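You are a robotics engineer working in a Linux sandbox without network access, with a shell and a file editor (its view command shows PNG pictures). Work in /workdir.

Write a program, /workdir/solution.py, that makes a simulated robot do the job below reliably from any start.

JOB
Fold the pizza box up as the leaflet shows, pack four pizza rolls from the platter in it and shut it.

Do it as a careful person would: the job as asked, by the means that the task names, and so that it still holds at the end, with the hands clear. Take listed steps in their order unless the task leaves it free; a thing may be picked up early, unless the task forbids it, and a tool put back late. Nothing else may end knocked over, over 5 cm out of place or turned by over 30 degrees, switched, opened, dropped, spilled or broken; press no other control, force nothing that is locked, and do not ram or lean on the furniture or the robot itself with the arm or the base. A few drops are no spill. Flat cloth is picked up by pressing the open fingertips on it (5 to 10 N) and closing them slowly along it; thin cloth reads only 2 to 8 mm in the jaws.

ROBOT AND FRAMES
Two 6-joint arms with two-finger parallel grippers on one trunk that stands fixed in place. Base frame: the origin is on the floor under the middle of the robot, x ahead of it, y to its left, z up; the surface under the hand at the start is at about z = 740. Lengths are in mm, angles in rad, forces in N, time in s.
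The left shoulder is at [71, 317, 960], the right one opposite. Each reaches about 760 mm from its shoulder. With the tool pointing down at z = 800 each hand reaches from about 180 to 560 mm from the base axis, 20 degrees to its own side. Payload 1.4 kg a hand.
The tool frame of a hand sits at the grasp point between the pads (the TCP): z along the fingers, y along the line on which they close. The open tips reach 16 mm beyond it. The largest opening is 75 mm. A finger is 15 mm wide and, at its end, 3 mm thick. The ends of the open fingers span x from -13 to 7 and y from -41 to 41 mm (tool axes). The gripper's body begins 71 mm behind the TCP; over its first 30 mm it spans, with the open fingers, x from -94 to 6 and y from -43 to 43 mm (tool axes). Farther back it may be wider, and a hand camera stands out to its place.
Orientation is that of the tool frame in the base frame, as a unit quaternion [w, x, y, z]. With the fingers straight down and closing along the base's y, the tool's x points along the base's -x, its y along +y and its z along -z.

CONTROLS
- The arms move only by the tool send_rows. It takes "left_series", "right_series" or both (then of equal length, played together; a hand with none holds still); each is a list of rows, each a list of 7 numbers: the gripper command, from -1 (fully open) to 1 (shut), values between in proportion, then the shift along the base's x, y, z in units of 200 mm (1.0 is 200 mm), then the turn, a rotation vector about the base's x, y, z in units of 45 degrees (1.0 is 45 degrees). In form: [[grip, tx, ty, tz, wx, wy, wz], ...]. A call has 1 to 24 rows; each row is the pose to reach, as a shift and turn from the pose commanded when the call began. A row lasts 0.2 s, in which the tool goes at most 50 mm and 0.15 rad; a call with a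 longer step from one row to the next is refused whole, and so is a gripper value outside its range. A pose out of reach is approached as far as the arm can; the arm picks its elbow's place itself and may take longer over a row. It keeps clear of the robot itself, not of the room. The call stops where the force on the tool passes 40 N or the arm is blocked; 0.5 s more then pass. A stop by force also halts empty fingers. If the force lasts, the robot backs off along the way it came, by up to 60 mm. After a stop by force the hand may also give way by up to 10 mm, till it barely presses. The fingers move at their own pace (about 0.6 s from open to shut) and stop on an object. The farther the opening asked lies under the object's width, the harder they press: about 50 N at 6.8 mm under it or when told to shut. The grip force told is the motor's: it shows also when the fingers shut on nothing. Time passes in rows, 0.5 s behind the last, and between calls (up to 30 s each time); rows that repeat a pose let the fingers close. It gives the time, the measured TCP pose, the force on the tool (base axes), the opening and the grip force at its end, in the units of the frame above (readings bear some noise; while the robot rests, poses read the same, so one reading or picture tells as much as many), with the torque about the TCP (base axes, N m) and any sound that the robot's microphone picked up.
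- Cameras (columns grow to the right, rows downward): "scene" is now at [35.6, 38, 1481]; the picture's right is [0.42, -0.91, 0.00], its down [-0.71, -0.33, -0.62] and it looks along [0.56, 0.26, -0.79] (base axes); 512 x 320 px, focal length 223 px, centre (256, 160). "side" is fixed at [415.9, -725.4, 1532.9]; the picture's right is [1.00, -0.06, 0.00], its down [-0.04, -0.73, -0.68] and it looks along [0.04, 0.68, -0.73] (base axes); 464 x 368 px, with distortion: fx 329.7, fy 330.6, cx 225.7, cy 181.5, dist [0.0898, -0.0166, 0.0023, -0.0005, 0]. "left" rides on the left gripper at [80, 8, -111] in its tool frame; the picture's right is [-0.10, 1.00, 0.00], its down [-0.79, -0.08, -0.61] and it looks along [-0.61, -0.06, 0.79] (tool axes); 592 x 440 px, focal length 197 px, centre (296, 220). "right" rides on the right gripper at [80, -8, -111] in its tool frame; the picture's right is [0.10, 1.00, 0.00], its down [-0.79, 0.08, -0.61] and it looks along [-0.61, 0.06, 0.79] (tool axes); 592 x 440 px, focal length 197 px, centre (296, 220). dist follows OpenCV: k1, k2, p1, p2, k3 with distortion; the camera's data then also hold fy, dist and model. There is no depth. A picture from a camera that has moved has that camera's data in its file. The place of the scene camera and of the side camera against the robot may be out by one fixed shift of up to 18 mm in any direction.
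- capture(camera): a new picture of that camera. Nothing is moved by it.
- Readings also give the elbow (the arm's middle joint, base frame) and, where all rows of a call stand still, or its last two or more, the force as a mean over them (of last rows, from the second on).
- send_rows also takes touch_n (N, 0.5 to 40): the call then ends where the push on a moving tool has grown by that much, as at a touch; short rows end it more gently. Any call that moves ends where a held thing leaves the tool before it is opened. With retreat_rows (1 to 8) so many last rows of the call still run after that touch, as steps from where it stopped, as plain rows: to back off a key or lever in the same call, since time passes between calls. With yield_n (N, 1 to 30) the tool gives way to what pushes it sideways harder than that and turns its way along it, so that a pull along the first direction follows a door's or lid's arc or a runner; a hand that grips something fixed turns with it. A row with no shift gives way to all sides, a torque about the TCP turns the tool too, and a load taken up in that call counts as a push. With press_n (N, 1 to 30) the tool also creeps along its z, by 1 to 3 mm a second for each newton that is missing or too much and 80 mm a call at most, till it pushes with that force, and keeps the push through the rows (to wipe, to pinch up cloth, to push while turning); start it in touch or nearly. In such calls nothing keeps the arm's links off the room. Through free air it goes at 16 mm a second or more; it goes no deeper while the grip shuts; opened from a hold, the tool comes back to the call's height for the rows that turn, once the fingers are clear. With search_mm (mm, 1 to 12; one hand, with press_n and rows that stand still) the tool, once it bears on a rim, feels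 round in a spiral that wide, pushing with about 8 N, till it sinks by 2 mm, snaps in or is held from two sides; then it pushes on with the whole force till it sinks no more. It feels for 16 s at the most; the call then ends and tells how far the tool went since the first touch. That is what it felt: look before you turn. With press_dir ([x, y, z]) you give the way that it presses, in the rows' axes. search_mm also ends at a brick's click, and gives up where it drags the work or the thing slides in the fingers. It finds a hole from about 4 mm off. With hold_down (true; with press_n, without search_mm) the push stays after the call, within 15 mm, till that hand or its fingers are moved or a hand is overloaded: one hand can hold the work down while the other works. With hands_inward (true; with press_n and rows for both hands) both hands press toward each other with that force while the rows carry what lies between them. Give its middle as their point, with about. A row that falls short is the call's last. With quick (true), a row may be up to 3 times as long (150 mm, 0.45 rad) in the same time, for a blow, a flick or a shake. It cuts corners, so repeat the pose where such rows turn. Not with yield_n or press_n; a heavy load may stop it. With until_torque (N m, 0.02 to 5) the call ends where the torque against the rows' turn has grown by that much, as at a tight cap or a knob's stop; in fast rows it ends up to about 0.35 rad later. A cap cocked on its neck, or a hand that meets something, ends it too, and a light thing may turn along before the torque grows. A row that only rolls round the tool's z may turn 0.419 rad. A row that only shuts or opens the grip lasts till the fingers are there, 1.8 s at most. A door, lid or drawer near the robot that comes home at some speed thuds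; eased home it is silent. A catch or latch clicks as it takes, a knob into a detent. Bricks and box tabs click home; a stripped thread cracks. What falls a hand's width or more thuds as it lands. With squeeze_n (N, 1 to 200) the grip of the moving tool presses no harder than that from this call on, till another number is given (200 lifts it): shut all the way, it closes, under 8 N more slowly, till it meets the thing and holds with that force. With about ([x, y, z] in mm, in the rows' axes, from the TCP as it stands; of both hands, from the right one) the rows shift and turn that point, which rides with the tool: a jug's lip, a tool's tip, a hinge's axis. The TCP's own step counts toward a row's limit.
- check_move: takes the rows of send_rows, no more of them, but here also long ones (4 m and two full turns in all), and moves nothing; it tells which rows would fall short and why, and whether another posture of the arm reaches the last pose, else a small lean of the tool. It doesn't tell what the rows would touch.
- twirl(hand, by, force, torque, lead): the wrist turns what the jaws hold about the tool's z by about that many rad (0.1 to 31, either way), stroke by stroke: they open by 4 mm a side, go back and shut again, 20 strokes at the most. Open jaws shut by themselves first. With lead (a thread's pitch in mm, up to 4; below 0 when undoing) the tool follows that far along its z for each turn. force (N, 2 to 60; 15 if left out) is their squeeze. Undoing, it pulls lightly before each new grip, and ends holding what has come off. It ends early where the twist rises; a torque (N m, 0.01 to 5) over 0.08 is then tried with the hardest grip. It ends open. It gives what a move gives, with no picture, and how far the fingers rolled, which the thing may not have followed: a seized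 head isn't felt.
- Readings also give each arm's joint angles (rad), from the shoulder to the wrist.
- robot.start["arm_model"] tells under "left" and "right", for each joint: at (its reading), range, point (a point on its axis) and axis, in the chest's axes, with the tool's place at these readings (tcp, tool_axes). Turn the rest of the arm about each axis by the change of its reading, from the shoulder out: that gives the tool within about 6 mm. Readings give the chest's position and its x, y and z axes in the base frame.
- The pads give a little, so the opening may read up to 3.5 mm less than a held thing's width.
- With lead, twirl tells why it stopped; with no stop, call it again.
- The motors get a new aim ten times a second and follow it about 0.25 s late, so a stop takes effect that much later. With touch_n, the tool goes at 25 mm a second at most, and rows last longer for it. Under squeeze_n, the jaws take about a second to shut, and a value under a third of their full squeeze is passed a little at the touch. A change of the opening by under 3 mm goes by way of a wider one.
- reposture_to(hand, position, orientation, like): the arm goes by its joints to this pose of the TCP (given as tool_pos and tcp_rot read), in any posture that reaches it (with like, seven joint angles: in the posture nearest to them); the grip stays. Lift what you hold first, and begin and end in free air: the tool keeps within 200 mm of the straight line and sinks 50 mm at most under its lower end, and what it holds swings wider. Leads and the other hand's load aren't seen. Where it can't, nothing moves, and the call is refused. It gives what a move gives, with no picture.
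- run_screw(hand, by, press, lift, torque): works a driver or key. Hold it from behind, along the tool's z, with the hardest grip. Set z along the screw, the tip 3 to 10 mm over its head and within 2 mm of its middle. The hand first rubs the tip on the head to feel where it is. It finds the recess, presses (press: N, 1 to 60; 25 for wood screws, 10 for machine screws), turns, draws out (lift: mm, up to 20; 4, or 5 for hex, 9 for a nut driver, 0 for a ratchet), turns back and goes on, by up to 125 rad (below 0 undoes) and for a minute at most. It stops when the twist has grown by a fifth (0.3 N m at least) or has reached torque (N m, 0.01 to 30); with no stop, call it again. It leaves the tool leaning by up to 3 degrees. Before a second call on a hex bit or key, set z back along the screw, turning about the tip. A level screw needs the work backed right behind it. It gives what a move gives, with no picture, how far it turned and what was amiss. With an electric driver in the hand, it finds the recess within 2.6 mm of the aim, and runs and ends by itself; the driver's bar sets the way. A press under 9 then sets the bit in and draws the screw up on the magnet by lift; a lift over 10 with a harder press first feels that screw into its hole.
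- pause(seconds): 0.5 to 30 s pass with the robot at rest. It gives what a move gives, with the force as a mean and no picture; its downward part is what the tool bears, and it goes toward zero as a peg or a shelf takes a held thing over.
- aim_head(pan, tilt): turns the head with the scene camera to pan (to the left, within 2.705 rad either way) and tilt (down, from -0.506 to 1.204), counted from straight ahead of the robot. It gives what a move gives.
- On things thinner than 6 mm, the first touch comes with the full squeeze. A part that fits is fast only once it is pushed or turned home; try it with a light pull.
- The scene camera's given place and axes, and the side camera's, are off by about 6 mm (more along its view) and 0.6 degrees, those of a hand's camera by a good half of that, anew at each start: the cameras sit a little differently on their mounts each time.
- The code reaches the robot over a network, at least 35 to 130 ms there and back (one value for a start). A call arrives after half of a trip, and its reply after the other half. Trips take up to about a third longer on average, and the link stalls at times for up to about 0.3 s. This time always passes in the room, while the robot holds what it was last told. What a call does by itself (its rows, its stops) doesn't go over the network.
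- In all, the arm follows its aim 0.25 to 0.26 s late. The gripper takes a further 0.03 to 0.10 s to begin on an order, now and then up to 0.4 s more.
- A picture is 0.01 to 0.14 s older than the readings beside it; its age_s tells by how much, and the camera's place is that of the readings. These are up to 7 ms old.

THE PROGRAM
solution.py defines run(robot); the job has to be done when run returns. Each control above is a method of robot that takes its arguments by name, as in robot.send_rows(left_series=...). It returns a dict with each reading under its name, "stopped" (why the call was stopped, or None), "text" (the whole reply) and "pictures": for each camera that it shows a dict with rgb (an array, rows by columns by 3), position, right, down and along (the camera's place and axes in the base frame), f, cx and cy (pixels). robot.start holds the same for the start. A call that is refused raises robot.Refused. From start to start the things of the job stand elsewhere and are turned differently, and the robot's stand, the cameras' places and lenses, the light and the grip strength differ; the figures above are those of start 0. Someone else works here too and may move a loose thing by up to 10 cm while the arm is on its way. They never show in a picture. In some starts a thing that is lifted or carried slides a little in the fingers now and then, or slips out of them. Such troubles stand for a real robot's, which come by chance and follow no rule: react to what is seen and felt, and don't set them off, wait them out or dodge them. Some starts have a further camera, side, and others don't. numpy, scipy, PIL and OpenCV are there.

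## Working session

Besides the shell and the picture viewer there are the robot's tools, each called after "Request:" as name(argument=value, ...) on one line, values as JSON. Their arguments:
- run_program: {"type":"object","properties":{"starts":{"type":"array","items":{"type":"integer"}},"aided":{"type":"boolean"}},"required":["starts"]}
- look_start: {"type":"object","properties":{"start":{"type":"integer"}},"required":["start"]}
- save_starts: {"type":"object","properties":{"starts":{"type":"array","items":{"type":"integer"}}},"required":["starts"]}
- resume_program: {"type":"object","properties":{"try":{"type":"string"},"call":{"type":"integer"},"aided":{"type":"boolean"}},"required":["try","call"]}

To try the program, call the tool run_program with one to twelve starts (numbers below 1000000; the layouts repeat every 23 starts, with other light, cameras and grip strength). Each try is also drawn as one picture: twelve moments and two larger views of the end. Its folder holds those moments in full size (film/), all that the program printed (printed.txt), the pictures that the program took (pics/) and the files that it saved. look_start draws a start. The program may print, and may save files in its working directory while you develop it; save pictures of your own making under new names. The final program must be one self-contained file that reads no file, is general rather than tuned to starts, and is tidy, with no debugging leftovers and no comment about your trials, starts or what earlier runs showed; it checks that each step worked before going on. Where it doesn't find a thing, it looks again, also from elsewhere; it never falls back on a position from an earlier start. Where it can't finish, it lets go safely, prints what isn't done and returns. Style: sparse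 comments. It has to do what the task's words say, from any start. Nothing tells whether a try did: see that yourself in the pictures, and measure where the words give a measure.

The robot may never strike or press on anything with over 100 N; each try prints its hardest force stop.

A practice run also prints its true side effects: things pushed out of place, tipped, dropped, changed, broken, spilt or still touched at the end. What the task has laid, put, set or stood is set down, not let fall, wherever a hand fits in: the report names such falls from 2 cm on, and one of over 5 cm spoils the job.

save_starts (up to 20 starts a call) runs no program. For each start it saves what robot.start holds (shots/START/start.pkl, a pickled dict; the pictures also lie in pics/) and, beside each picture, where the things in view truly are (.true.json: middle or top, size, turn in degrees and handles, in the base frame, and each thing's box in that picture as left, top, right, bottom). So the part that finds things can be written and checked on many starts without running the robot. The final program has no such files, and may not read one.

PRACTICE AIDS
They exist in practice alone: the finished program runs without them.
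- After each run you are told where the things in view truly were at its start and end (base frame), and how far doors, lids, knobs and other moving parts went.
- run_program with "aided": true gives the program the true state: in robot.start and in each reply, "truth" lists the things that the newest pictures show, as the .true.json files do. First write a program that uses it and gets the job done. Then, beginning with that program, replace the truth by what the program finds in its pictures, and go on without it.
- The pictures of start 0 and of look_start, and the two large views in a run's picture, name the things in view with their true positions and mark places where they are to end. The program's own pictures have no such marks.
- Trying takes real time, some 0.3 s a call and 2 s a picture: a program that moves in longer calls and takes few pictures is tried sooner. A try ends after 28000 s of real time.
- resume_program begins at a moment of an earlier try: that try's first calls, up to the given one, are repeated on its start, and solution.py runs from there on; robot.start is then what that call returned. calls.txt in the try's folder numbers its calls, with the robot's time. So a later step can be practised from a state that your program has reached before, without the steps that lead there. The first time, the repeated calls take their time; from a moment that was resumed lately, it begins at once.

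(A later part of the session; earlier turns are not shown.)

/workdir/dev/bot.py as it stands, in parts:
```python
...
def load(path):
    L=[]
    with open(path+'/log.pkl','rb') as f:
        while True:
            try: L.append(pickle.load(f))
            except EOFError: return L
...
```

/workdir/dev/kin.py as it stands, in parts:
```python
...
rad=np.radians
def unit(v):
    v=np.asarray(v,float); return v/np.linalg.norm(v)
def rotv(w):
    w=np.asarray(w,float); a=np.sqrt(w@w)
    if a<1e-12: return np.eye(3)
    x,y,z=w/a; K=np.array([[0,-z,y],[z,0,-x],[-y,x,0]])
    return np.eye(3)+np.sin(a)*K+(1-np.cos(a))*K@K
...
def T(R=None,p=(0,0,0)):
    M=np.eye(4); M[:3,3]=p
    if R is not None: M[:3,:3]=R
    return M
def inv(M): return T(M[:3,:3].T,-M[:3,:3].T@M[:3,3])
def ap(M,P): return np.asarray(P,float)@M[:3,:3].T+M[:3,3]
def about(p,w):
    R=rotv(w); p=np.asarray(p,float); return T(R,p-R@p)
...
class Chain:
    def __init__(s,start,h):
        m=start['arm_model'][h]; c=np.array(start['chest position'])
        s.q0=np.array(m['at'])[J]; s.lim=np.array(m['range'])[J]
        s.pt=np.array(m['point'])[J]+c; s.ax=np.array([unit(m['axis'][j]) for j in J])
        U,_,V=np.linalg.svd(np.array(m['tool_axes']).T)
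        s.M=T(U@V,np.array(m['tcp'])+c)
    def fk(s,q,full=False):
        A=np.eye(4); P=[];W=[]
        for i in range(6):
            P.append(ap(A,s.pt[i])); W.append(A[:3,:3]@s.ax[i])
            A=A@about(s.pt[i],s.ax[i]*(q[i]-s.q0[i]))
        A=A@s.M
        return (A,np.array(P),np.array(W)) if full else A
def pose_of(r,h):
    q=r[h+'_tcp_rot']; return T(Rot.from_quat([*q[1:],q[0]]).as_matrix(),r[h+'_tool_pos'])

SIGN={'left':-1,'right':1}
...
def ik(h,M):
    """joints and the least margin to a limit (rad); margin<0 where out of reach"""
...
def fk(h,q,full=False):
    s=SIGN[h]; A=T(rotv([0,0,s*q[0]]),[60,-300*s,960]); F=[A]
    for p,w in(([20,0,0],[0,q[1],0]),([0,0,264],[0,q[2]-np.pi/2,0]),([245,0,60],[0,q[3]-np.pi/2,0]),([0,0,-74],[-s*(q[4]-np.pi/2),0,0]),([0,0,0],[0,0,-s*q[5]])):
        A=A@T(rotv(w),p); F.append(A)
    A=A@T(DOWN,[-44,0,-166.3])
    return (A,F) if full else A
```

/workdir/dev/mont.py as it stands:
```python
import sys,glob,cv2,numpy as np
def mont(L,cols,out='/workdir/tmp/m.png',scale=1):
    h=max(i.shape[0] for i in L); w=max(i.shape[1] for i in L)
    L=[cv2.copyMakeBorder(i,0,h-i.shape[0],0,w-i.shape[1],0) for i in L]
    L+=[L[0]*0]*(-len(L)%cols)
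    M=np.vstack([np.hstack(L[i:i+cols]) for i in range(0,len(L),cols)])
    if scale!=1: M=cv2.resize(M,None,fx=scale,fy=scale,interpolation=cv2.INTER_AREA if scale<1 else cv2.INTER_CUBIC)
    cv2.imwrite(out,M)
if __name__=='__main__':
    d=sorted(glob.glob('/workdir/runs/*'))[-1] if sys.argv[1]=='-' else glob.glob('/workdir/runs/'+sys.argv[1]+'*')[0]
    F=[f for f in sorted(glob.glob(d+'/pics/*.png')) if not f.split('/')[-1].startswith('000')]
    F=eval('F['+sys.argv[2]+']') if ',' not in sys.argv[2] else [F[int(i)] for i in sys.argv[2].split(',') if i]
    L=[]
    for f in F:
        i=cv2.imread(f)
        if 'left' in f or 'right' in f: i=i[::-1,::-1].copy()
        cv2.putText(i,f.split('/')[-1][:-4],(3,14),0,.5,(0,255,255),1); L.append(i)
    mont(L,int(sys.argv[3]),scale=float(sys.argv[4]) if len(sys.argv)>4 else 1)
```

Request:
run_program(starts=[0], aided=true)

```text
start 0: the program ran to its end; ended at 76 s after 61 calls; force stops 0; side effects: pizza box front is still touched; picture: runs/005_start0/film.png
truly, at the start (base frame, mm): pizza box middle [451.0, -81.0, 741.0], turned -172.0 degrees; pizza roll middle [540.0, 298.0, 754.0], turned 57.0 degrees; pizza box inside top [451.0, -82.0, 743.0], turned -172.0 degrees; pizza roll middle [577.0, 384.0, 754.0], turned -143.0 degrees; pizza roll middle [461.0, 332.0, 754.0], turned -23.0 degrees; pizza roll middle [498.0, 418.0, 754.0], turned 137.0 degrees; pizza box right front ear middle [320.0, 26.0, 741.0], turned to -0.0 degrees (shut 90.0, open 0.0); pizza box right side middle [336.0, -96.0, 741.0], turned to 0.0 degrees (shut 90.0, open 0.0); pizza box front wall middle [435.0, 39.0, 741.0], turned to -0.0 degrees (shut 90.0, open 0.0); pizza box wall top middle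 [432.0, 66.0, 741.0], turned to -0.0 degrees (shut 90.0, open 0.0); pizza box inner wall middle [428.0, 93.0, 741.0], turned to 0.0 degrees (shut 90.0, open 0.0); pizza box right back ear middle [352.0, -215.0, 741.0], turned to 0.0 degrees (shut 90.0, open 0.0); pizza box back wall middle [467.0, -200.0, 741.0], turned to -0.0 degrees (shut 90.0, open 0.0); pizza box left front ear middle [550.0, 56.0, 741.0], turned to -0.0 degrees (shut 90.0, open 0.0); pizza box left side middle [566.0, -65.0, 741.0], turned to 0.0 degrees (shut 90.0, open 0.0); pizza box right lid wing middle [377.0, -332.0, 741.0], turned to 0.0 degrees (shut 90.0, open 0.0)
truly, at the end (base frame, mm): pizza box middle [452.0, -80.0, 741.0], turned -172.0 degrees; pizza roll middle [540.0, 298.0, 754.0], turned 57.0 degrees; pizza box inside top [452.0, -82.0, 743.0], turned -172.0 degrees; pizza roll middle [577.0, 384.0, 754.0], turned -143.0 degrees; pizza roll middle [461.0, 332.0, 754.0], turned -23.0 degrees; pizza roll middle [498.0, 418.0, 754.0], turned 137.0 degrees; pizza box wall top middle [432.0, 66.0, 741.0], turned to 0.4 degrees (shut 90.0, open 0.0); pizza box front wall middle [436.0, 39.0, 741.0], turned to -0.0 degrees (shut 90.0, open 0.0); pizza box inner wall middle [428.0, 93.0, 742.0], turned to -0.0 degrees (shut 90.0, open 0.0); pizza box right side middle [337.0, -96.0, 741.0], turned to -0.0 degrees (shut 90.0, open 0.0); pizza box right back ear middle [354.0, -215.0, 742.0], turned to 0.0 degrees (shut 90.0, open 0.0); pizza box left front ear middle [550.0, 56.0, 741.0], turned to 0.0 degrees (shut 90.0, open 0.0); pizza box right front ear middle [321.0, 25.0, 742.0], turned to 0.0 degrees (shut 90.0, open 0.0); pizza box back wall middle [468.0, -200.0, 741.0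], turned to -0.0 degrees (shut 90.0, open 0.0); pizza box left side middle [567.0, -65.0, 741.0], turned to 0.0 degrees (shut 90.0, open 0.0); pizza box right lid wing middle [379.0, -332.0, 741.0], turned to 0.0 degrees (shut 90.0, open 0.0)
truly, parts that move: pizza box right front ear turns from 90 (shut) to 0 (open) degrees: -0 at the start, -0 to -0 on the way, 0 at the end; pizza box right side turns from 90 (shut) to 0 (open) degrees: 0 at the start, 0 to 0 on the way, -0 at the end; pizza box front wall turns from 90 (shut) to 0 (open) degrees: -0 at the start, -0.1 to -0 on the way, -0 at the end; pizza box wall top turns from 90 (shut) to 0 (open) degrees: -0 at the start, -0 to 0.4 on the way, 0.4 at the end; pizza box inner wall turns from 90 (shut) to 0 (open) degrees: 0 at the start, 0 to 0 on the way, -0 at the end; pizza box right back ear turns from 90 (shut) to 0 (open) degrees: 0 at the start, 0 to 0 on the way, 0 at the end; pizza box back wall turns from 90 (shut) to 0 (open) degrees: -0 at the start, -0 to -0 on the way, -0 at the end; pizza box left front ear turns from 90 (shut) to 0 (open) degrees: -0 at the start, -0 to -0 on the way, 0 at the end
/38.4 box[452.0, -80.0, 742.0],-172.0,0 
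a50 t37.2 r tip[-29.4 118.6  25.5] e[  0.2 -34.8   0.2] F[ 2.3 -1.1 -3.7] g0.0/38.3 box[452.0, -80.0, 742.0],-172.0,0 
a70 t38.2 r tip[-29.9 107.9  32.7] e[  0.1 -31.    0.3] F[ 0.2  1.2 -3.3] g0.0/38.5 box[452.0, -80.0, 742.0],-172.0,0 
a90 t39.4 r tip[-28.6  95.1  38.2] e[  0.2 -15.   -0.3] F[-3.1  3.9  0.7] g0.0/38.0 box[452.0, -80.0, 742.0],-172.0,0 
a70 t40.7 r tip[-30.1 107.5  33.6] e[  0.  -30.5   0.3] F[ 2.  -2.7 -1.2] g0.0/38.9 box[452.0, -80.0, 741.0],-172.0,0 
a50 t41.8 r tip[-29.7 116.4  27.2] e[ -0.1 -34.7  -0.1] F[ 0.  -0.7  1.5] g0.0/39.0 box[452.0, -80.0, 741.0],-172.0,0 
a90 t43.2 r tip[-29.5  95.2  39.3] e[  0.  -15.1  -0.2] F[-1.3  2.6  0.6] g0.0/38.1 box[452.0, -80.0, 741.0],-172.0,0 
   > 44.5 ['the right forearm leant on something, up to 6 N']
a110 t44.5 r tip[-29.   86.7  39.6] e[0.4 1.3 0.3] F[-2.2  5.7  1.3] g0.0/38.3 box[452.0, -80.0, 741.0],-172.0,0 
a90 t45.7 r tip[-30.4  94.4  37.3] e[ -0.3 -14.4  -0. ] F[ 5.2 -5.1 -3.2] g0.0/38.4 box[452.0, -80.0, 741.0],-172.0,0 
a70 t46.9 r tip[-32.2 108.2  33.2] e[  0.3 -30.5   0.5] F[ 0.7 -0.7 -1. ] g0.0/39.2 box[452.0, -80.0, 741.0],-172.0,0 
a110 t48.5 r tip[-29.9  83.9  38.3] e[ 0.   0.7 -0. ] F[-2.2  4.2  1. ] g0.0/38.2 box[452.0, -80.0, 741.0],-172.0,0 
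   > 49.4 ['right hand out of reach, approached as far as the arm can: row 1 (row 1: the arm would meet the other arm; short by 5.0 mm and 0.087 rad)', 'the right forearm leant on something, up to 6 N']
a130 t49.4 r tip[-30.4  85.7  39.9] e[0.3 1.9 0.3] F[-3.   5.3  1.2] g0.0/38.8 box[452.0, -80.0, 742.0],-172.0,0 
   > 50.2 ['the right forearm leant on something, up to 6 N']
a110 t50.2 r tip[-28.5  81.5  37.3] e[-0.1  1.  -0.1] F[-4.1  6.2  1.9] g0.0/38.5 box[452.0, -80.0, 741.0],-172.0,0 
a90 t51.4 r tip[-29.9  90.9  33.7] e[ -0.5 -14.9  -0.2] F[ 2.8 -5.1 -2.4] g0.0/38.8 box[452.0, -80.0, 741.0],-172.0,0 
a70 t52.9 r tip[-30.2 103.8  30.2] e[ -0.2 -30.9  -0.2] F[ 2.1 -3.3 -2.3] g0.0/38.5 box[452.0, -80.0, 741.0],-172.0,0 
wait t58.5 r tip[-30.4 104.   30. ] e[ -0.2 -30.8  -0.2] F[ 0.4 -0.5 -0.8] g0.0/38.6 box[452.0, -80.0, 741.0],-172.0,0 
wait t64.1 r tip[-30.4 104.1  30. ] e[ -0.2 -30.8  -0.1] F[ 0.6 -0.1 -0.5] g0.0/38.8 box[452.0, -80.0, 741.0],-172.0,0 
wait t69.7 r tip[-30.4 104.2  30. ] e[ -0.2 -30.8  -0.1] F[ 0.  -0.7 -1. ] g0.0/39.0 box[452.0, -80.0, 741.0],-172.0,0 
wait t75.3 r tip[-30.3 104.1  30. ] e[ -0.2 -30.8  -0.1] F[ 0.7  0.1 -1. ] g0.0/38.1 box[452.0, -80.0, 741.0],-172.0,0
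```

```bash
cd /workdir; head -42 runs/005_start0/printed.txt; python3 dev/mont.py - 1: 4 0.7
```

```text
eye right [ 1.1 -0.9  1.9] [ 0.  -0.1 -0.   0.1]
eye right [-0.1 -0.   0. ] [ 0.  -0.1 -0.   0.1]
look right 330 0.29 [10.5 -6.1 -1.5] [-2.4  4.4  1.1] dq [-1.1  5.2 -8.6  8.4  1.2  0.1]
eye left [-6.  -2.3  9. ] [ 0.1  0.6 -0.1 -0.6]
eye left [-6.5 -3.2  7.6] [ 0.3  3.2 -0.3 -3.4]
look left 423 0.35 [  5.1  -0.6 -10.5] [-0.1 -1.9  1.7] dq [ 0.1 -5.   6.7 -3.6 -0.2 -1.7]
look left 367 0.31 [ 0.9 -1.3  1.6] [0.2 0.1 0.1] dq [ 0.2 -5.1  7.1 -3.9 -0.3 -1.7]
z10 t15.2 l tip[148.3   0.6  14.3] e[-140.2    0.    -0.2] F[5.5 6.8 1.9] g0.0/37.2 box[451.0, -81.0, 742.0],-172.0,0 
z6 t16.0 l tip[148.2   0.3  14.1] e[-140.1    0.1   -0.3] F[1.6 1.9 3. ] g0.0/37.2 box[451.0, -81.0, 741.0],-172.0,0 
z4 t16.8 l tip[148.1   0.4  14.1] e[-140.1    0.1   -0.3] F[1.8 3.  4.5] g0.0/37.4 box[451.0, -81.0, 741.0],-172.0,0 
z2 t17.6 l tip[148.4  -0.3  14.5] e[-140.1    0.1   -0.3] F[-5.1 -3.6  2.8] g0.0/37.3 box[451.0, -81.0, 741.0],-172.0,0 
z0 t18.4 l tip[148.6  -0.   14.2] e[-140.1    0.1   -0.3] F[0.9 1.5 5.2] g0.0/37.3 box[451.0, -81.0, 741.0],-172.0,0 
z-2 t19.2 l tip[148.5   0.1  14.1] e[-140.1    0.1   -0.3] F[-1.4 -0.9  5.6] g0.0/37.7 box[451.0, -81.0, 741.0],-172.0,0 
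z-4 t20.1 l tip[148.6  -0.1  14. ] e[-140.1    0.1   -0.3] F[0.7 1.9 6.8] g0.0/37.4 box[451.0, -81.0, 741.0],-172.0,0 
z-6 t20.9 l tip[148.7  -0.1  13.8] e[-140.1    0.1   -0.3] F[0.3 2.1 7.6] g0.0/37.4 box[451.0, -81.0, 741.0],-172.0,0 
look right 262 0.19 [30.  14.   2.2] [ 0.4 -1.  -0.2] dq [-4.8  1.9  0.1  0.4 -0.9 -4.2]
look right 214 0.14 [ 0.7 -0.1 -2.8] [ 0.1  0.1 -0.2] dq [-4.5  1.1  0.4  1.  -0.6 -4.1]
z6 t25.1 r tip[-30.2 148.4   6.7] e[  0.  -34.8   0.1] F[-1.   1.4  2.2] g0.0/38.4 box[451.0, -81.0, 741.0],-172.0,0 
z3 t25.9 r tip[-30.  148.4   3.5] e[  0.1 -34.8   0.1] F[-0.2  2.1  1.4] g0.0/38.7 box[451.0, -81.0, 741.0],-172.0,0 
z1 t26.7 r tip[-30.  148.1   3.1] e[ -0.1 -35.1  -0.1] F[-0.9  1.7  2.8] g0.0/38.2 box[451.0, -81.0, 741.0],-172.0,0 
z-1 t27.5 r tip[-30.2 148.4   2.6] e[  0.1 -35.1   0.3] F[-1.9  3.3  7. ] g0.0/38.5 box[451.0, -81.0, 741.0],-172.0,0 
z-3 t28.4 r tip[-30.2 148.5   2.5] e[  0.2 -35.4   0.5] F[-3.   3.7  8.9] g0.0/39.2 box[451.0, -81.0, 741.0],-172.0,0 
y144 t29.2 r tip[-30.9 148.    2.5] e[  0.7 -35.4   1.1] F[-1.4  8.3  9.6] g0.0/38.6 box[451.0, -81.0, 741.0],-172.0,0 
y141 t30.0 r tip[-31.3 147.3   2.8] e[  1.2 -35.2   1.5] F[1.1 9.6 8.1] g0.0/38.5 box[451.0, -81.0, 741.0],-172.0,0 
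y138 t30.8 r tip[-31.7 147.    2.6] e[  1.8 -34.8   2.2] F[-0.3 12.9 13.6] g0.0/38.8 box[451.0, -81.0, 741.0],-172.0,0 
y135 t31.6 r tip[-32.  146.8   2.4] e[  2.2 -34.5   2.5] F[ 0.1 14.8 15.5] g0.0/38.7 box[451.0, -81.0, 741.0],-172.0,0 
y134 z2 t32.6 r tip[-32.1 146.6   2.6] e[  1.9 -33.5   1.9] F[ 0.5 12.1 10.1] g0.0/38.5 box[451.0, -81.0, 741.0],-172.0,0 
y132 z6 t33.4 r tip[-32.5 144.    3.6] e[  1.3 -33.1   1.2] F[ 1.6  2.3 -0.4] g0.0/38.7 box[451.0, -81.0, 741.0],-172.0,0 
y129 z10 t34.2 r tip[-34.2 138.2   5.1] e[  0.8 -33.3   1. ] F[ 0.3  2.4 -0.7] g0.0/39.1 box[452.0, -80.0, 742.0],-172.0,0 
y125 z15 t35.0 r tip[-31.1 127.7  13.1] e[ -0.  -34.2   0. ] F[ 2.1  0.1 -2.7] g0.0/38.4 box[452.0, -80.0, 742.0],-172.0,0 
y118 z22 t36.1 r tip[-29.9 119.   21.2] e[  0.  -34.8   0.2] F[ 3.3 -0.9 -4.5] g0.0/38.4 box[452.0, -80.0, 742.0],-172.0,0 
a50 t37.2 r tip[-29.4 118.6  25.5] e[  0.2 -34.8   0.2] F[ 2.3 -1.1 -3.7] g0.0/38.3 box[452.0, -80.0, 742.0],-172.0,0 
a70 t38.2 r tip[-29.9 107.9  32.7] e[  0.1 -31.    0.3] F[ 0.2  1.2 -3.3] g0.0/38.5 box[452.0, -80.0, 742.0],-172.0,0 
a90 t39.4 r tip[-28.6  95.1  38.2] e[  0.2 -15.   -0.3] F[-3.1  3.9  0.7] g0.0/38.0 box[452.0, -80.0, 742.0],-172.0,0 
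a70 t40.7 r tip[-30.1 107.5  33.6] e[  0.  -30.5   0.3] F[ 2.  -2.7 -1.2] g0.0/38.9 box[452.0, -80.0, 741.0],-172.0,0 
a50 t41.8 r tip[-29.7 116.4  27.2] e[ -0.1 -34.7  -0.1] F[ 0.  -0.7  1.5] g0.0/39.0 box[452.0, -80.0, 741.0],-172.0,0 
a90 t43.2 r tip[-29.5  95.2  39.3] e[  0.  -15.1  -0.2] F[-1.3  2.6  0.6] g0.0/38.1 box[452.0, -80.0, 741.0],-172.0,0 
   > 44.5 ['the right forearm leant on something, up to 6 N']
a110 t44.5 r tip[-29.   86.7  39.6] e[0.4 1.3 0.3] F[-2.2  5.7  1.3] g0.0/38.3 box[452.0, -80.0, 741.0],-172.0,0 
a90 t45.7 r tip[-30.4  94.4  37.3] e[ -0.3 -14.4  -0. ] F[ 5.2 -5.1 -3.2] g0.0/38.4 box[452.0, -80.0, 741.0],-172.0,0 
a70 t46.9 r tip[-32.2 108.2  33.2] e[  0.3 -30.5   0.5] F[ 0.7 -0.7 -1. ] g0.0/39.2 box[452.0, -80.0, 741.0],-172.0,0 
a110 t48.5 r tip[-29.9  83.9  38.3] e[ 0.   0.7 -0. ] F[-2.2  4.2  1. ] g0.0/38.2 box[452.0, -80.0, 741.0],-172.0,0 
```

View /workdir/tmp/m.png

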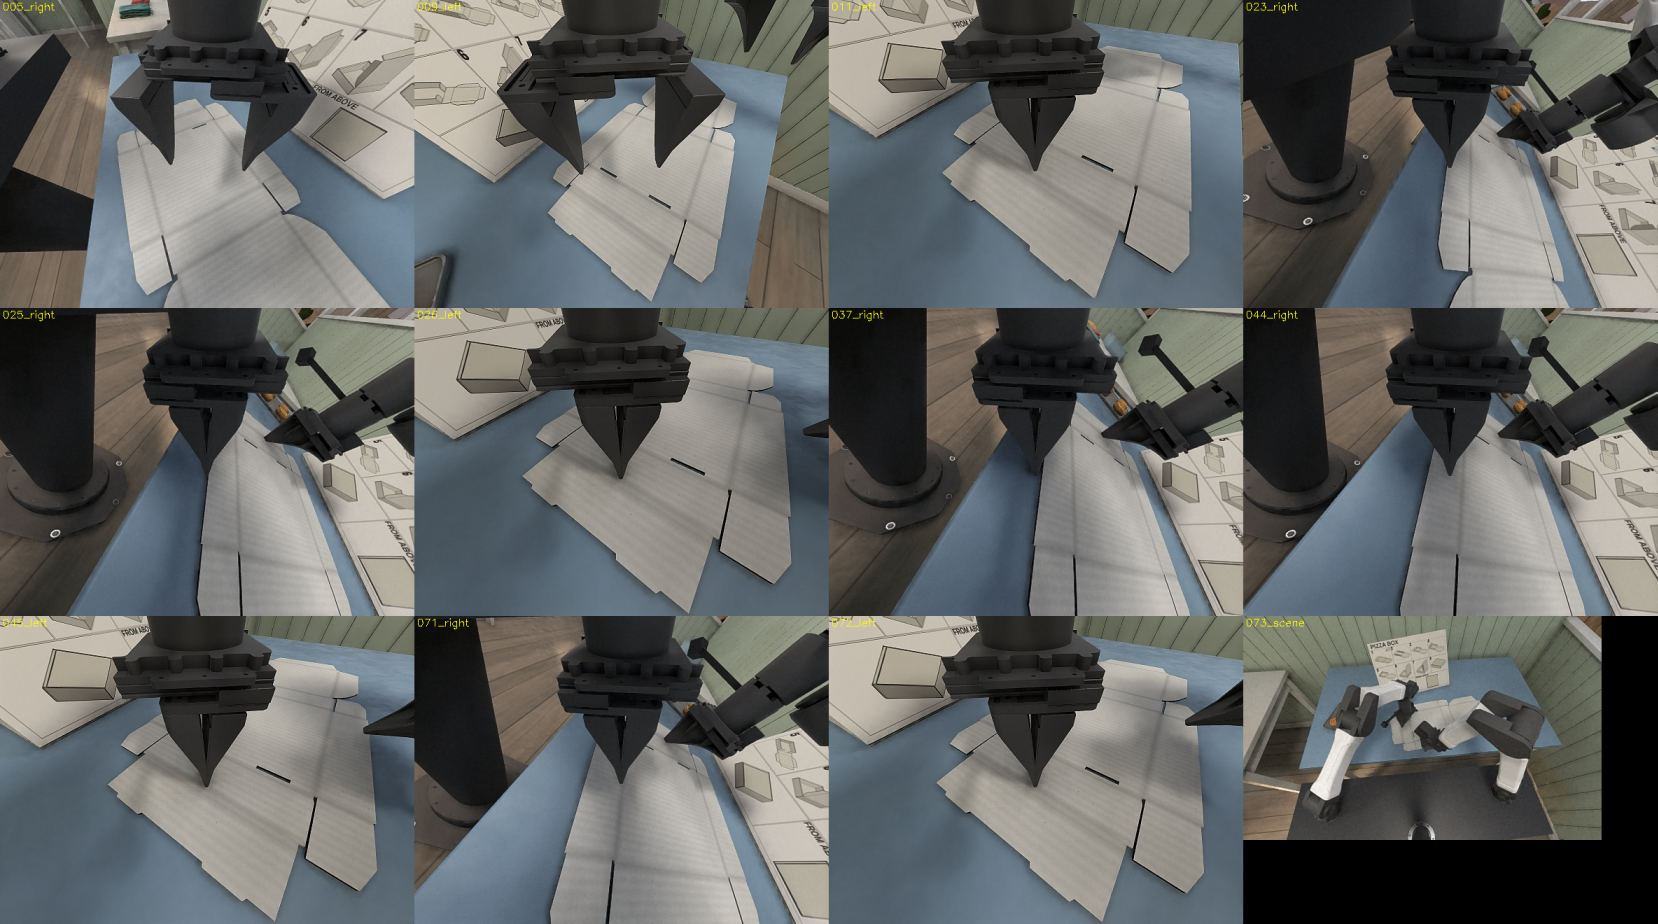

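```bash
cd /workdir; cat > dev/est.py <<'E'
from kin import *
import cv2
from scipy.ndimage import map_coordinates
H=('left','right')
def camT(p):
    U,_,V=np.linalg.svd(np.c_[p['right'],p['down'],p['along']]); return T(U@V,p['position'])
def proj(p,Pc): return Pc[...,:2]/np.maximum(Pc[...,2:],1)*p['f']+[p['cx']-.5,p['cy']-.5]
def both(half): return half+[(x,-y) for x,y in half[::-1]]
# name: parent, point on the crease, way from the crease into the panel, outline
PANELS={'base':(None,(0,0),(1,0),both([(96.6,91.6),(-96.6,91.6)])),
 'FW':('base',(96.6,0),(1,0),both([(144.7,91.6),(96.6,91.6)])),
 'WT':('FW',(144.7,0),(1,0),both([(151.3,88.5),(144.7,88.5)])),
 'IW':('WT',(151.3,0),(1,0),both([(196.5,33),(199.5,35),(199.5,66.5),(196.5,68.5),(196.5,86.5),(151.3,88.5)])),
 'BW':('base',(-96.6,0),(-1,0),both([(-96.6,91.6),(-144.7,91.6)])),
 'LID':('BW',(-144.7,0),(-1,0),both([(-144.7,87),(-328,87)])),
 'FL':('LID',(-328,0),(-1,0),both([(-328,81.5),(-367,71)]))}
for k,m in(('n',1),('f',-1)):
    for name,parent,pt,way,poly in(
        ('S','base',(0,91.6),(0,1),[(93.2,91.6),(93.2,140),(-93.4,140),(-93.4,91.6)]),
        ('FE',k+'S',(93.2,116),(1,0),[(93.2,94.5),(152.5,94.5),(152.5,128),(134.5,138),(93.2,138)]),
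        ('BE',k+'S',(-93.4,116),(-1,0),[(-93.4,138),(-130,138),(-148.7,128),(-148.7,94.5),(-93.4,94.5)]),
        ('W','LID',(-236,87),(0,1),[(-150,87),(-153,96),(-159,104),(-169,112.5),(-180,119.5),(-193,125.5),(-305.5,125.5),(-321.5,87)])):
        PANELS[k+name]=(parent,(pt[0],m*pt[1]),(way[0],m*way[1]),[(x,m*y) for x,y in poly][::m])
NAMES=list(PANELS); HINGES=NAMES[1:]
UP=np.array([0,0,1.])
def frames(ang):
    """flat blank coordinates -> box frame, for each panel; the card's middle plane is z = 0"""
    F={'base':T(None,[0,0,1.5])}
    for n,a in zip(HINGES,ang):
        par,pt,way,_=PANELS[n]; F[n]=F[par]@about([*pt,0],np.cross([*way,0],UP)*a)
    return F
def build():
    P=[];N=[];I=[];K=[];hull=[]
    for i,n in enumerate(NAMES):
        par,pt,way,poly=PANELS[n]; rings=[poly]
        if n=='base': rings+=[[(87.5,m*32),(87.5,m*68.5),(92,m*68.5),(92,m*32)][::m] for m in(1,-1)]
        lines=[PANELS[c][1:3] for c in HINGES if PANELS[c][0]==n]
        for ring in rings:
            for a,b in zip(ring,ring[1:]+ring[:1]):
                a,b=np.array(a,float),np.array(b,float); l=np.linalg.norm(b-a); d=(b-a)/l
                on=lambda pt,way:abs((a-pt)@way)+abs((b-pt)@way)<.1
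                if any(on(*ln) for ln in lines): continue
                cnt=int(l/4)
                for t in(np.arange(cnt)+.5)/max(cnt,1):
                    P.append([*(a+(b-a)*t),0]); N.append([d[1],-d[0],0]); I.append(i); K.append(par is not None and on(pt,way))
        v=cv2.convexHull(np.float32(poly))[:,0].astype(float); e=np.roll(v,-1,0)-v; nn=np.c_[e[:,1],-e[:,0]]/np.linalg.norm(e,axis=1)[:,None]
        nn*=np.sign(((v-v.mean(0))*nn).sum(1))[:,None]; hull.append((nn,(nn*v).sum(1)))
    return np.array(P),np.array(N),np.array(I),np.array(K),hull
EP,EN,EI,ECREASE,HULL=build()
def under(n,root): return n is not None and(n==root or under(PANELS[n][0],root))
MOVES=np.array([[under(n,h) for h in HINGES] for n in NAMES])
def cast(Fw,eye,P):
    """for rays from eye through P: distance past P of the hit on each panel (inf: none)"""
    out=np.full((len(P),len(NAMES)),np.inf); D=np.linalg.norm(P-eye,axis=1)
    for i,(A,(nn,c)) in enumerate(zip(Fw,HULL)):
        e=(eye-A[:3,3])@A[:3,:3]; d=(P-eye)@A[:3,:3]; t=-e[2]/(d[:,2]+1e-9)
        hit=(t>0)&((e[:2]+t[:,None]*d[:,:2])@nn.T<c).all(1); out[hit,i]=((t-1)*D)[hit]
    return out
def edges(B,ang,eye):
    F=frames(ang); Fw=np.array([B@F[n] for n in NAMES]); A=Fw[EI]
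    P=np.einsum('nij,nj->ni',A[:,:3,:3],EP)+A[:,:3,3]; N=np.einsum('nij,nj->ni',A[:,:3,:3],EN); Z=A[:,:3,2]
    view=eye-P; view/=np.linalg.norm(view,axis=1)[:,None]
    face=(Z*view).sum(1); Zc=Z*np.sign(face)[:,None]*1.5
    P1=P+Zc; P2=np.where(((N*view).sum(1)>0)[:,None],P-Zc,P1); D=np.cross(Z,N)
    out=np.cross(D,view); out/=np.linalg.norm(out,axis=1)[:,None]+1e-9; out*=np.sign((out*N).sum(1))[:,None]
    hit=cast(Fw,eye,P1); hit[np.arange(len(P)),EI]=np.inf
    seen=(hit.min(1)>-3)&~ECREASE
    back=cast(Fw,eye,P2+out*1.5); back[np.arange(len(P)),EI]=np.inf
    free=np.isinf(back.min(1))|((back.min(1)<5)&(abs(face)>.2))
    return P1,P2,D,out,seen,free,Fw
def axes(h,q):
    A,F=fk(h,q,True); s=SIGN[h]
    return A,np.array([f[:3,3] for f in F]),np.array([f[:3,:3]@a for f,a in zip(F,([0,0,s],[0,1,0],[0,1,0],[0,1,0],[-s,0,0],[0,0,-s]))])
class Pic:
    def __init__(s,p):
        s.p=p; im=p['rgb'].astype(np.float32); s.g=cv2.GaussianBlur(im[...,0],(0,0),.7)
        s.lev=np.percentile(s.g,85)
        s.dark=cv2.dilate(cv2.morphologyEx((im.max(2)<.42*s.lev).astype(np.uint8),cv2.MORPH_OPEN,np.ones((6,6))),np.ones((7,7)))
    def search(s,x,n,rg,free):
        R=np.ceil(rg.max())+1; t=np.arange(-R,R+.1,.5); X=x[:,None]+t[None,:,None]*n[:,None]
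        G=map_coordinates(s.g,[X[...,1],X[...,0]],order=1,cval=np.nan); K=map_coordinates(s.dark,[X[...,1],X[...,0]],order=0,cval=1)
        d=np.nan_to_num((G[:,:-2]-G[:,2:])/(G[:,:-2]+G[:,2:]+20)*2)*(K[:,1:-1]==0); t=t[1:-1]
        d=np.where(free[:,None],d,abs(d))
        k=np.clip((np.sqrt(np.maximum(d,0))*np.exp(-.5*(t/rg[:,None])**2)*(abs(t)<=rg[:,None])).argmax(1),1,len(t)-2); i=np.arange(len(k)); a,b,c=d[i,k-1],d[i,k],d[i,k+1]
        ok=(b>np.where(free,.06,.035))&(b>=a*.9)&(b>=c*.9)&(a>0)&(c>0)&(K[:,len(t)//2+1]==0)
        return t[k]+np.clip(.25*(a-c)/np.minimum(a-2*b+c,-1e-6),-.5,.5),ok,K[:,len(t)//2+1]==0
# state: box x, y, yaw, table height; hinges; per arm: joint offsets, joint play, camera turn
BOX,ANG=slice(0,4),slice(4,18)
OFF={'left':slice(18,24),'right':slice(33,39)}; PLAY={'left':slice(24,30),'right':slice(39,45)}; CAM={'left':slice(30,33),'right':slice(45,48)}
SPLAY=rad([.12,.15,.15,.3,.3,.3])
class Est:
    def __init__(s):
        s.x=np.zeros(48); sd=np.zeros(48); s.x[3]=740; sd[BOX]=[10,10,.03,1.5]; sd[ANG]=1e-3
        for h in H: sd[OFF[h]]=rad([.8,2.5,2.5,3,1.2,1.5]); sd[PLAY[h]]=SPLAY; sd[CAM[h]]=rad(.4)
        s.P=np.diag(sd**2); s.TC={}; s.q={h:None for h in H}
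    def box(s,x=None):
        x=s.x if x is None else x
        return T(rotv([0,0,x[2]]),[x[0],x[1],x[3]])
    def ang(s,n): return np.degrees(s.x[4+HINGES.index(n)])
    def guess(s,n,deg,sd):
        i=4+HINGES.index(n); s.x[i]=rad(deg); s.P[i]=0; s.P[:,i]=0; s.P[i,i]=rad(sd)**2
    def shake(s,mm,deg): s.P[[0,1,2],[0,1,2]]+=[mm**2,mm**2,rad(deg)**2]
    def dq(s,h,x=None):
        x=s.x if x is None else x
        return x[OFF[h]]+x[PLAY[h]]
    def moved(s,h,q):
        if s.q[h] is not None:
            rho=np.ones(48); rho[PLAY[h]]=np.exp(-abs(q-s.q[h])/.15-abs(q-s.q[h]).max()/1.)
            s.x*=rho; s.P*=np.outer(rho,rho); i=np.arange(48)[PLAY[h]]; s.P[i,i]+=SPLAY**2*(1-rho[i]**2)
        s.q[h]=q
    def camera(s,h,q,x):
        A,pt,ax=axes(h,q+s.dq(h,x)); C=A@s.TC[h]
        tip=A[:3,3]; return about(tip,A[:3,:3]@x[CAM[h]])@C,A,pt,ax
    def lines(s,h,q,p,x):
        C,A,pt,ax=s.camera(h,q,x); B=s.box(x); Ci=inv(C)
        P1,P2,D,out,seen,free,Fw=edges(B,x[ANG],C[:3,3]); Pc=ap(Ci,P1); u=proj(p,Pc)
        seen&=(Pc[:,2]>25)&(u>2).all(1)&(u<np.array(p['rgb'].shape[1::-1])-3).all(1)
        t=proj(p,ap(Ci,P1+D*.5))-u; ln=np.linalg.norm(t,axis=1)+1e-9; n=np.c_[t[:,1],-t[:,0]]/ln[:,None]
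        n*=np.sign(((proj(p,ap(Ci,P1+out*.5))-u)*n).sum(1))[:,None]
        w2=((proj(p,ap(Ci,P2))-u)*n).sum(1)
        z=np.maximum(Pc[:,2],1); g=(np.c_[n,-(n*Pc[:,:2]).sum(1)/z]*p['f']/z[:,None])@C[:3,:3].T
        mom=np.cross(P1,g); spin=lambda pt,ax:mom@ax.T-g@np.cross(ax,pt).T
        Jm=np.zeros((len(u),48)); Jm[:,[0,1,3]]=g; Jm[:,2:3]=spin(B[None,:3,3],UP[None])
        hp=np.array([ap(f,[*PANELS[k][1],0]) for f,k in zip(Fw[1:],HINGES)]); ha=np.array([f[:3,:3]@np.cross([*PANELS[k][2],0],UP) for f,k in zip(Fw[1:],HINGES)])
        Jm[:,ANG]=spin(hp,ha)*MOVES[EI]
        Jm[:,OFF[h]]=Jm[:,PLAY[h]]=-spin(pt,ax); Jm[:,CAM[h]]=-spin(np.tile(A[:3,3],(3,1)),A[:3,:3].T)
        k=np.where(seen)[0]
        return k,u[k],n[k],w2[k],free[k],Jm[k],np.minimum(ln[k]*8/4,1)
    def update(s,h,q,p,draw=None):
        s.moved(h,q); pic=Pic(p); x=s.x.copy(); Pi=np.linalg.inv(s.P); Pn=s.P
        for it,loose in enumerate((400,150,60,25,10,4,2,1,1)):
            k,u,n,w2,free,Jm,dens=s.lines(h,q,p,x)
            if len(k)<10: return 0,0,9
            rg=np.clip(2.5*np.sqrt(((Jm@Pn)*Jm).sum(1))+1.5+w2/2,2,40)
            off,ok,clear=pic.search(u+n*w2[:,None]/2,n,rg,free); off+=w2/2
            dx=np.zeros(48)
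            for _ in range(4):
                r=off-Jm@dx; r=np.where(abs(r-w2)<abs(r),r-w2,r); sig=np.maximum(rg/4,.6)
                w=ok*dens/(1+(r/sig)**2)/(2.*loose)/(1+.3*w2)
                Hs=Pi+Jm.T@(Jm*w[:,None]); dx+=np.linalg.solve(Hs,Jm.T@(w*r)-Pi@(x+dx-s.x))
            x+=dx; Pn=np.linalg.inv(Hs)
        good=ok&(abs(r)<1.2); d=x-s.x; chi=d@Pi@d
        s.share={NAMES[i]:(int(good[EI[k]==i].sum()),int(clear[EI[k]==i].sum())) for i in set(EI[k])}
        s.x,s.P=x,(Pn+Pn.T)/2
        if draw:
            im=cv2.resize(p['rgb'][...,::-1],None,fx=2,fy=2,interpolation=cv2.INTER_CUBIC)
            for a,g,c in zip(u,good,clear): cv2.circle(im,tuple(int(v) for v in np.round(a*2+.5)),1,(0,200,0) if g else(0,0,255) if c else(255,100,0),-1)
            cv2.imwrite(draw,im[::-1,::-1])
        return int(good.sum()),round(good.sum()/max(clear.sum(),1),2),round(chi,1)
TIP=np.array([[5.6,38.5,15.6],[5.6,-38.5,15.6]])
def tip_px(p,TC,P):
    """end of the dark finger nearest to the tool point P, or None"""
    x=proj(p,ap(inv(TC),[P,np.add(P,[-5,0,-20])])); d=unit(x[0]-x[1]); e=np.array([-d[1],d[0]])
    a=np.arange(-22,16,.25); b=np.arange(-16,16,.25); X=x[0]+a[:,None,None]*d+b[None,:,None]*e
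    G=map_coordinates(p['rgb'].max(2).astype(np.float32),[X[...,1],X[...,0]],order=1)
    lo,hi=np.percentile(G,3),np.median(G[-30:])
    n,lab=cv2.connectedComponents((G<lo+.5*(hi-lo)).astype(np.uint8))
    if n<2 or hi-lo<50: return None
    m=lab==np.bincount(lab[0],minlength=n)[1:].argmax()+1; i=np.where(m.any(1))[0].max()
    if i>len(a)-8 or i<25 or m[i-10].sum()>26 or m[i-24].sum()>42 or m[i-8].sum()<8: return None
    return x[0]+a[i]*d+b[np.where(m[i-5:i+1])[1]].mean()*e
def hand_eye(p,TC):
    for k in range(2):
        t=[tip_px(p,TC,q) for q in TIP]
        if t[0] is None or t[1] is None: return None
        f=lambda x:(proj(p,ap(inv(T(None,x)@TC),TIP))-t).ravel()
        x=np.zeros(3)
        for _ in range(3): x-=np.linalg.lstsq(np.array([f(x+e*.1)-f(x) for e in np.eye(3)]).T*10,f(x),rcond=None)[0]
        TC=T(None,x)@TC
    return TC if abs(f(np.zeros(3))).max()<.8 else None
E
cat > tmp/e.py <<'E'
import sys; sys.path.insert(0,'/workdir/dev')
from bot import load,pose_of
from est import *
import time
np.set_printoptions(precision=2,suppress=True,linewidth=200)
e=Est(); e.x[:3]=[451,-81.2,rad(97.6)]; e.P[:3,:3]=np.diag([.5,.5,.003])**2; e.P[3,3]=.01
S=[]
for run in('runs/004_start0','runs/005_start0'):
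  for n,k,r in load(run):
    if n=='send_rows': last=r
    if n=='capture' and k['camera'] in H: S.append((k['camera'],last,r['pictures'][k['camera']]))
for h in H:
    A=[]
    for hh,last,p in S:
        if hh==h and last[h+'_finger_gap']>74:
            TC=inv(pose_of(last,h))@camT(p); X=hand_eye(p,TC)
            if X is not None: A.append(X[:3,3]); e.TC[h]=X
    print(h,TC[:3,3],len(A),np.median(A,0),np.std(A,0)); e.TC[h][:3,3]=np.median(A,0)
for i,(h,last,p) in enumerate(S[:32]):
    q=ik(h,pose_of(last,h))[0]; A=fk(h,q+e.x[OFF[h]]); t=time.time(); r=e.update(h,q,p,f'tmp/o{i}.png'); 
    print(h[0],r,(fk(h,q+e.dq(h))-A)[:3,3],np.degrees(e.x[OFF[h]]),np.degrees(e.x[PLAY[h]]),np.degrees(e.x[CAM[h]]))
print(time.time()-t,e.x[:4])
E
python3 tmp/e.py
```

```text
left [  80.81    7.48 -110.25] 6 [  76.11    6.19 -103.72] [0.15 0.24 0.1 ]
right [  81.4    -7.33 -110.51] 12 [  82.79   -8.06 -108.5 ] [0.17 0.2  0.15]
r (323, np.float64(0.88), np.float64(9.6)) [-3.93 -2.37 -0.17] [-0.23  2.86 -4.41  4.57  0.5   1.1 ] [-0.01  0.01 -0.02  0.05  0.03  0.04] [0.07 0.52 0.08]
r (352, np.float64(0.91), np.float64(8.6)) [-0.09 -2.21  1.69] [-0.27  3.07 -4.98  5.13  0.68  1.02] [-0.06 -0.07 -0.03  0.13  0.24 -0.14] [0.15 0.37 0.06]
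r (158, np.float64(0.51), np.float64(2.0)) [ 0.02 -2.   -0.03] [-0.28  3.13 -5.05  5.21  0.82  1.  ] [-0.05  0.    0.02  0.18  0.29 -0.06] [0.11 0.49 0.06]
r (168, np.float64(0.68), np.float64(23.8)) [-0.94 -8.73  0.89] [-0.48  2.57 -4.06  5.05  1.17  1.08] [-0.28 -0.07  0.05  0.61  0.57 -0.06] [ 0.06  0.65 -0.05]
r (191, np.float64(0.9), np.float64(9.0)) [ 0.32 -4.96  0.9 ] [-0.66  2.78 -4.43  5.57  1.11  1.1 ] [-0.29 -0.07  0.03  0.36  0.34 -0.21] [ 0.2   0.35 -0.23]
r (277, np.float64(0.91), np.float64(17.3)) [ 1.64  2.91 -1.02] [-0.62  3.12 -5.    5.93  0.96  1.12] [ 0.11  0.09 -0.05 -0.17 -0.45 -0.07] [ 0.15  0.19 -0.19]
r (158, np.float64(0.98), np.float64(2.9)) [-1.34  0.49  1.2 ] [-0.64  3.   -4.86  5.88  0.84  0.96] [ 0.02 -0.09 -0.01  0.23 -0.17 -0.26] [ 0.2   0.28 -0.11]
r (248, np.float64(0.85), np.float64(16.4)) [-3.94 -3.7  -0.03] [-0.64  2.7  -4.3   5.68  1.02  1.01] [-0.11 -0.16  0.16  0.68  0.44  0.15] [ 0.16  0.25 -0.01]
r (182, np.float64(0.88), np.float64(0.8)) [ 0.56 -0.76  0.79] [-0.65  2.67 -4.28  5.64  1.04  1.02] [-0.08 -0.05 -0.04  0.08  0.06  0.09] [ 0.16  0.25 -0.02]
r (153, np.float64(0.98), np.float64(10.7)) [-0.61  4.   -0.7 ] [-0.6   2.68 -4.28  5.69  0.97  1.17] [ 0.13  0.06  0.01  0.05 -0.67  0.38] [ 0.13  0.22 -0.03]
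r (44, np.float64(0.32), np.float64(9.1)) [ 0.86  2.39 -1.6 ] [-0.6   2.75 -4.33  5.72  0.87  1.24] [ 0.12  0.28  0.03 -0.29 -0.5   0.19] [ 0.21  0.18 -0.04]
r (204, np.float64(0.96), np.float64(5.0)) [-0.68  1.76 -1.51] [-0.59  2.89 -4.53  5.92  0.79  1.14] [ 0.02  0.17  0.04  0.01 -0.47  0.08] [0.2  0.07 0.07]
r (346, np.float64(0.83), np.float64(5.8)) [ 2.43 -1.54  0.6 ] [-0.63  2.88 -4.55  5.92  0.8   1.12] [-0.13 -0.04 -0.15 -0.21  0.33 -0.  ] [0.25 0.09 0.06]
r (354, np.float64(0.86), np.float64(2.0)) [ 2.   -1.45  0.12] [-0.65  2.9  -4.57  5.94  0.77  1.13] [-0.14  0.02 -0.15 -0.18  0.32 -0.01] [0.29 0.12 0.04]
r (359, np.float64(0.88), np.float64(1.1)) [ 2.12 -1.49  0.21] [-0.66  2.9  -4.59  5.96  0.75  1.13] [-0.15  0.03 -0.19 -0.16  0.32 -0.01] [0.31 0.14 0.02]
r (380, np.float64(0.89), np.float64(0.5)) [ 2.15 -1.47  0.21] [-0.67  2.91 -4.6   5.98  0.74  1.13] [-0.15  0.05 -0.22 -0.14  0.32 -0.  ] [0.33 0.16 0.  ]
l (391, np.float64(0.91), np.float64(3.6)) [ 1.52 -2.93  2.21] [ 0.4  -1.4   1.32 -1.69 -0.44 -2.07] [ 0.01 -0.01  0.   -0.02 -0.03 -0.08] [ 0.04 -0.13  0.15]
l (335, np.float64(0.94), np.float64(4.0)) [-1.73 -1.08 -3.34] [ 0.56 -1.24  1.58 -1.97 -0.45 -1.91] [ 0.05  0.12  0.05 -0.05 -0.05  0.05] [ 0.04 -0.3   0.13]
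l (342, np.float64(0.93), np.float64(4.8)) [-2.75 -0.25 -1.57] [ 0.72 -1.16  1.5  -1.75 -0.34 -1.93] [ 0.16  0.09  0.05  0.14  0.03 -0.13] [-0.03 -0.44  0.14]
l (280, np.float64(0.89), np.float64(2.0)) [-0.9   1.23 -1.49] [ 0.71 -1.19  1.62 -1.8  -0.31 -2.  ] [ 0.05  0.06  0.08  0.13  0.14 -0.21] [-0.11 -0.48  0.16]
l (240, np.float64(0.93), np.float64(1.1)) [-0.1  -0.56 -0.93] [ 0.75 -1.18  1.65 -1.9  -0.25 -2.  ] [ 0.02  0.09  0.01 -0.11 -0.02  0.1 ] [ 0.01 -0.43  0.11]
l (307, np.float64(0.91), np.float64(2.8)) [-0.88  0.39 -1.89] [ 0.81 -1.22  1.82 -2.04 -0.1  -1.95] [-0.02  0.14  0.1  -0.02 -0.07  0.17] [ 0.18 -0.43  0.07]
l (302, np.float64(0.85), np.float64(3.5)) [ 0.59 -2.1  -0.48] [ 0.81 -1.37  2.11 -2.42 -0.24 -2.08] [ 0.07  0.04 -0.03 -0.34 -0.1   0.04] [ 0.06 -0.27 -0.04]
l (321, np.float64(0.99), np.float64(3.6)) [1.93 0.57 1.47] [ 0.79 -1.43  2.14 -2.5  -0.16 -2.09] [-0.04 -0.13 -0.09 -0.03  0.33 -0.06] [ 0.07 -0.19 -0.01]
l (322, np.float64(0.99), np.float64(1.1)) [1.37 0.34 1.42] [ 0.79 -1.44  2.14 -2.5  -0.16 -2.08] [-0.03 -0.16 -0.1  -0.    0.29 -0.08] [ 0.08 -0.18 -0.  ]
l (319, np.float64(0.98), np.float64(0.1)) [1.39 0.35 1.45] [ 0.79 -1.44  2.14 -2.5  -0.16 -2.07] [-0.03 -0.17 -0.1   0.    0.28 -0.09] [ 0.08 -0.18  0.  ]
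r (320, np.float64(0.91), np.float64(4.1)) [ 1.52 -2.58  0.35] [-0.75  2.9  -4.59  5.97  0.77  1.18] [-0.2   0.02 -0.07 -0.04  0.44  0.03] [0.32 0.18 0.03]
l (414, np.float64(0.93), np.float64(0.2)) [ 0.36 -0.01 -0.21] [ 0.8  -1.43  2.14 -2.51 -0.16 -2.07] [-0.03  0.01  0.01 -0.08 -0.01  0.04] [ 0.08 -0.2   0.01]
l (340, np.float64(0.9), np.float64(3.0)) [-1.06 -0.1  -1.02] [ 0.81 -1.39  2.1  -2.48 -0.15 -2.08] [ 0.02  0.05  0.12 -0.02 -0.18 -0.04] [ 0.09 -0.26  0.04]
r (141, np.float64(0.51), np.float64(4.0)) [-1.85 -0.77 -1.74] [-0.76  2.95 -4.64  6.02  0.73  1.22] [ 0.07  0.11  0.11  0.28 -0.3  -0.09] [ 0.32  0.18 -0.03]
r (133, np.float64(0.6), np.float64(4.1)) [-0.56 -1.26  0.03] [-0.75  2.93 -4.61  5.99  0.76  1.22] [ 0.09 -0.    0.09  0.19  0.19 -0.24] [ 0.33  0.21 -0.04]
l (336, np.float64(0.89), np.float64(2.0)) [-1.15  0.   -0.35] [ 0.81 -1.36  2.05 -2.44 -0.12 -2.08] [ 0.02 -0.03  0.16  0.03 -0.2  -0.08] [ 0.09 -0.3   0.05]
0.19211125373840332 [450.02 -81.88   1.69 739.98]
```

```bash
cd /workdir; python3 -c "
import sys; sys.path.insert(0,'dev')
from mont import *
mont([cv2.imread(f'tmp/o{i}.png') for i in (2,10,29,3)],2,scale=.7)"
```

```text
(no output)
```

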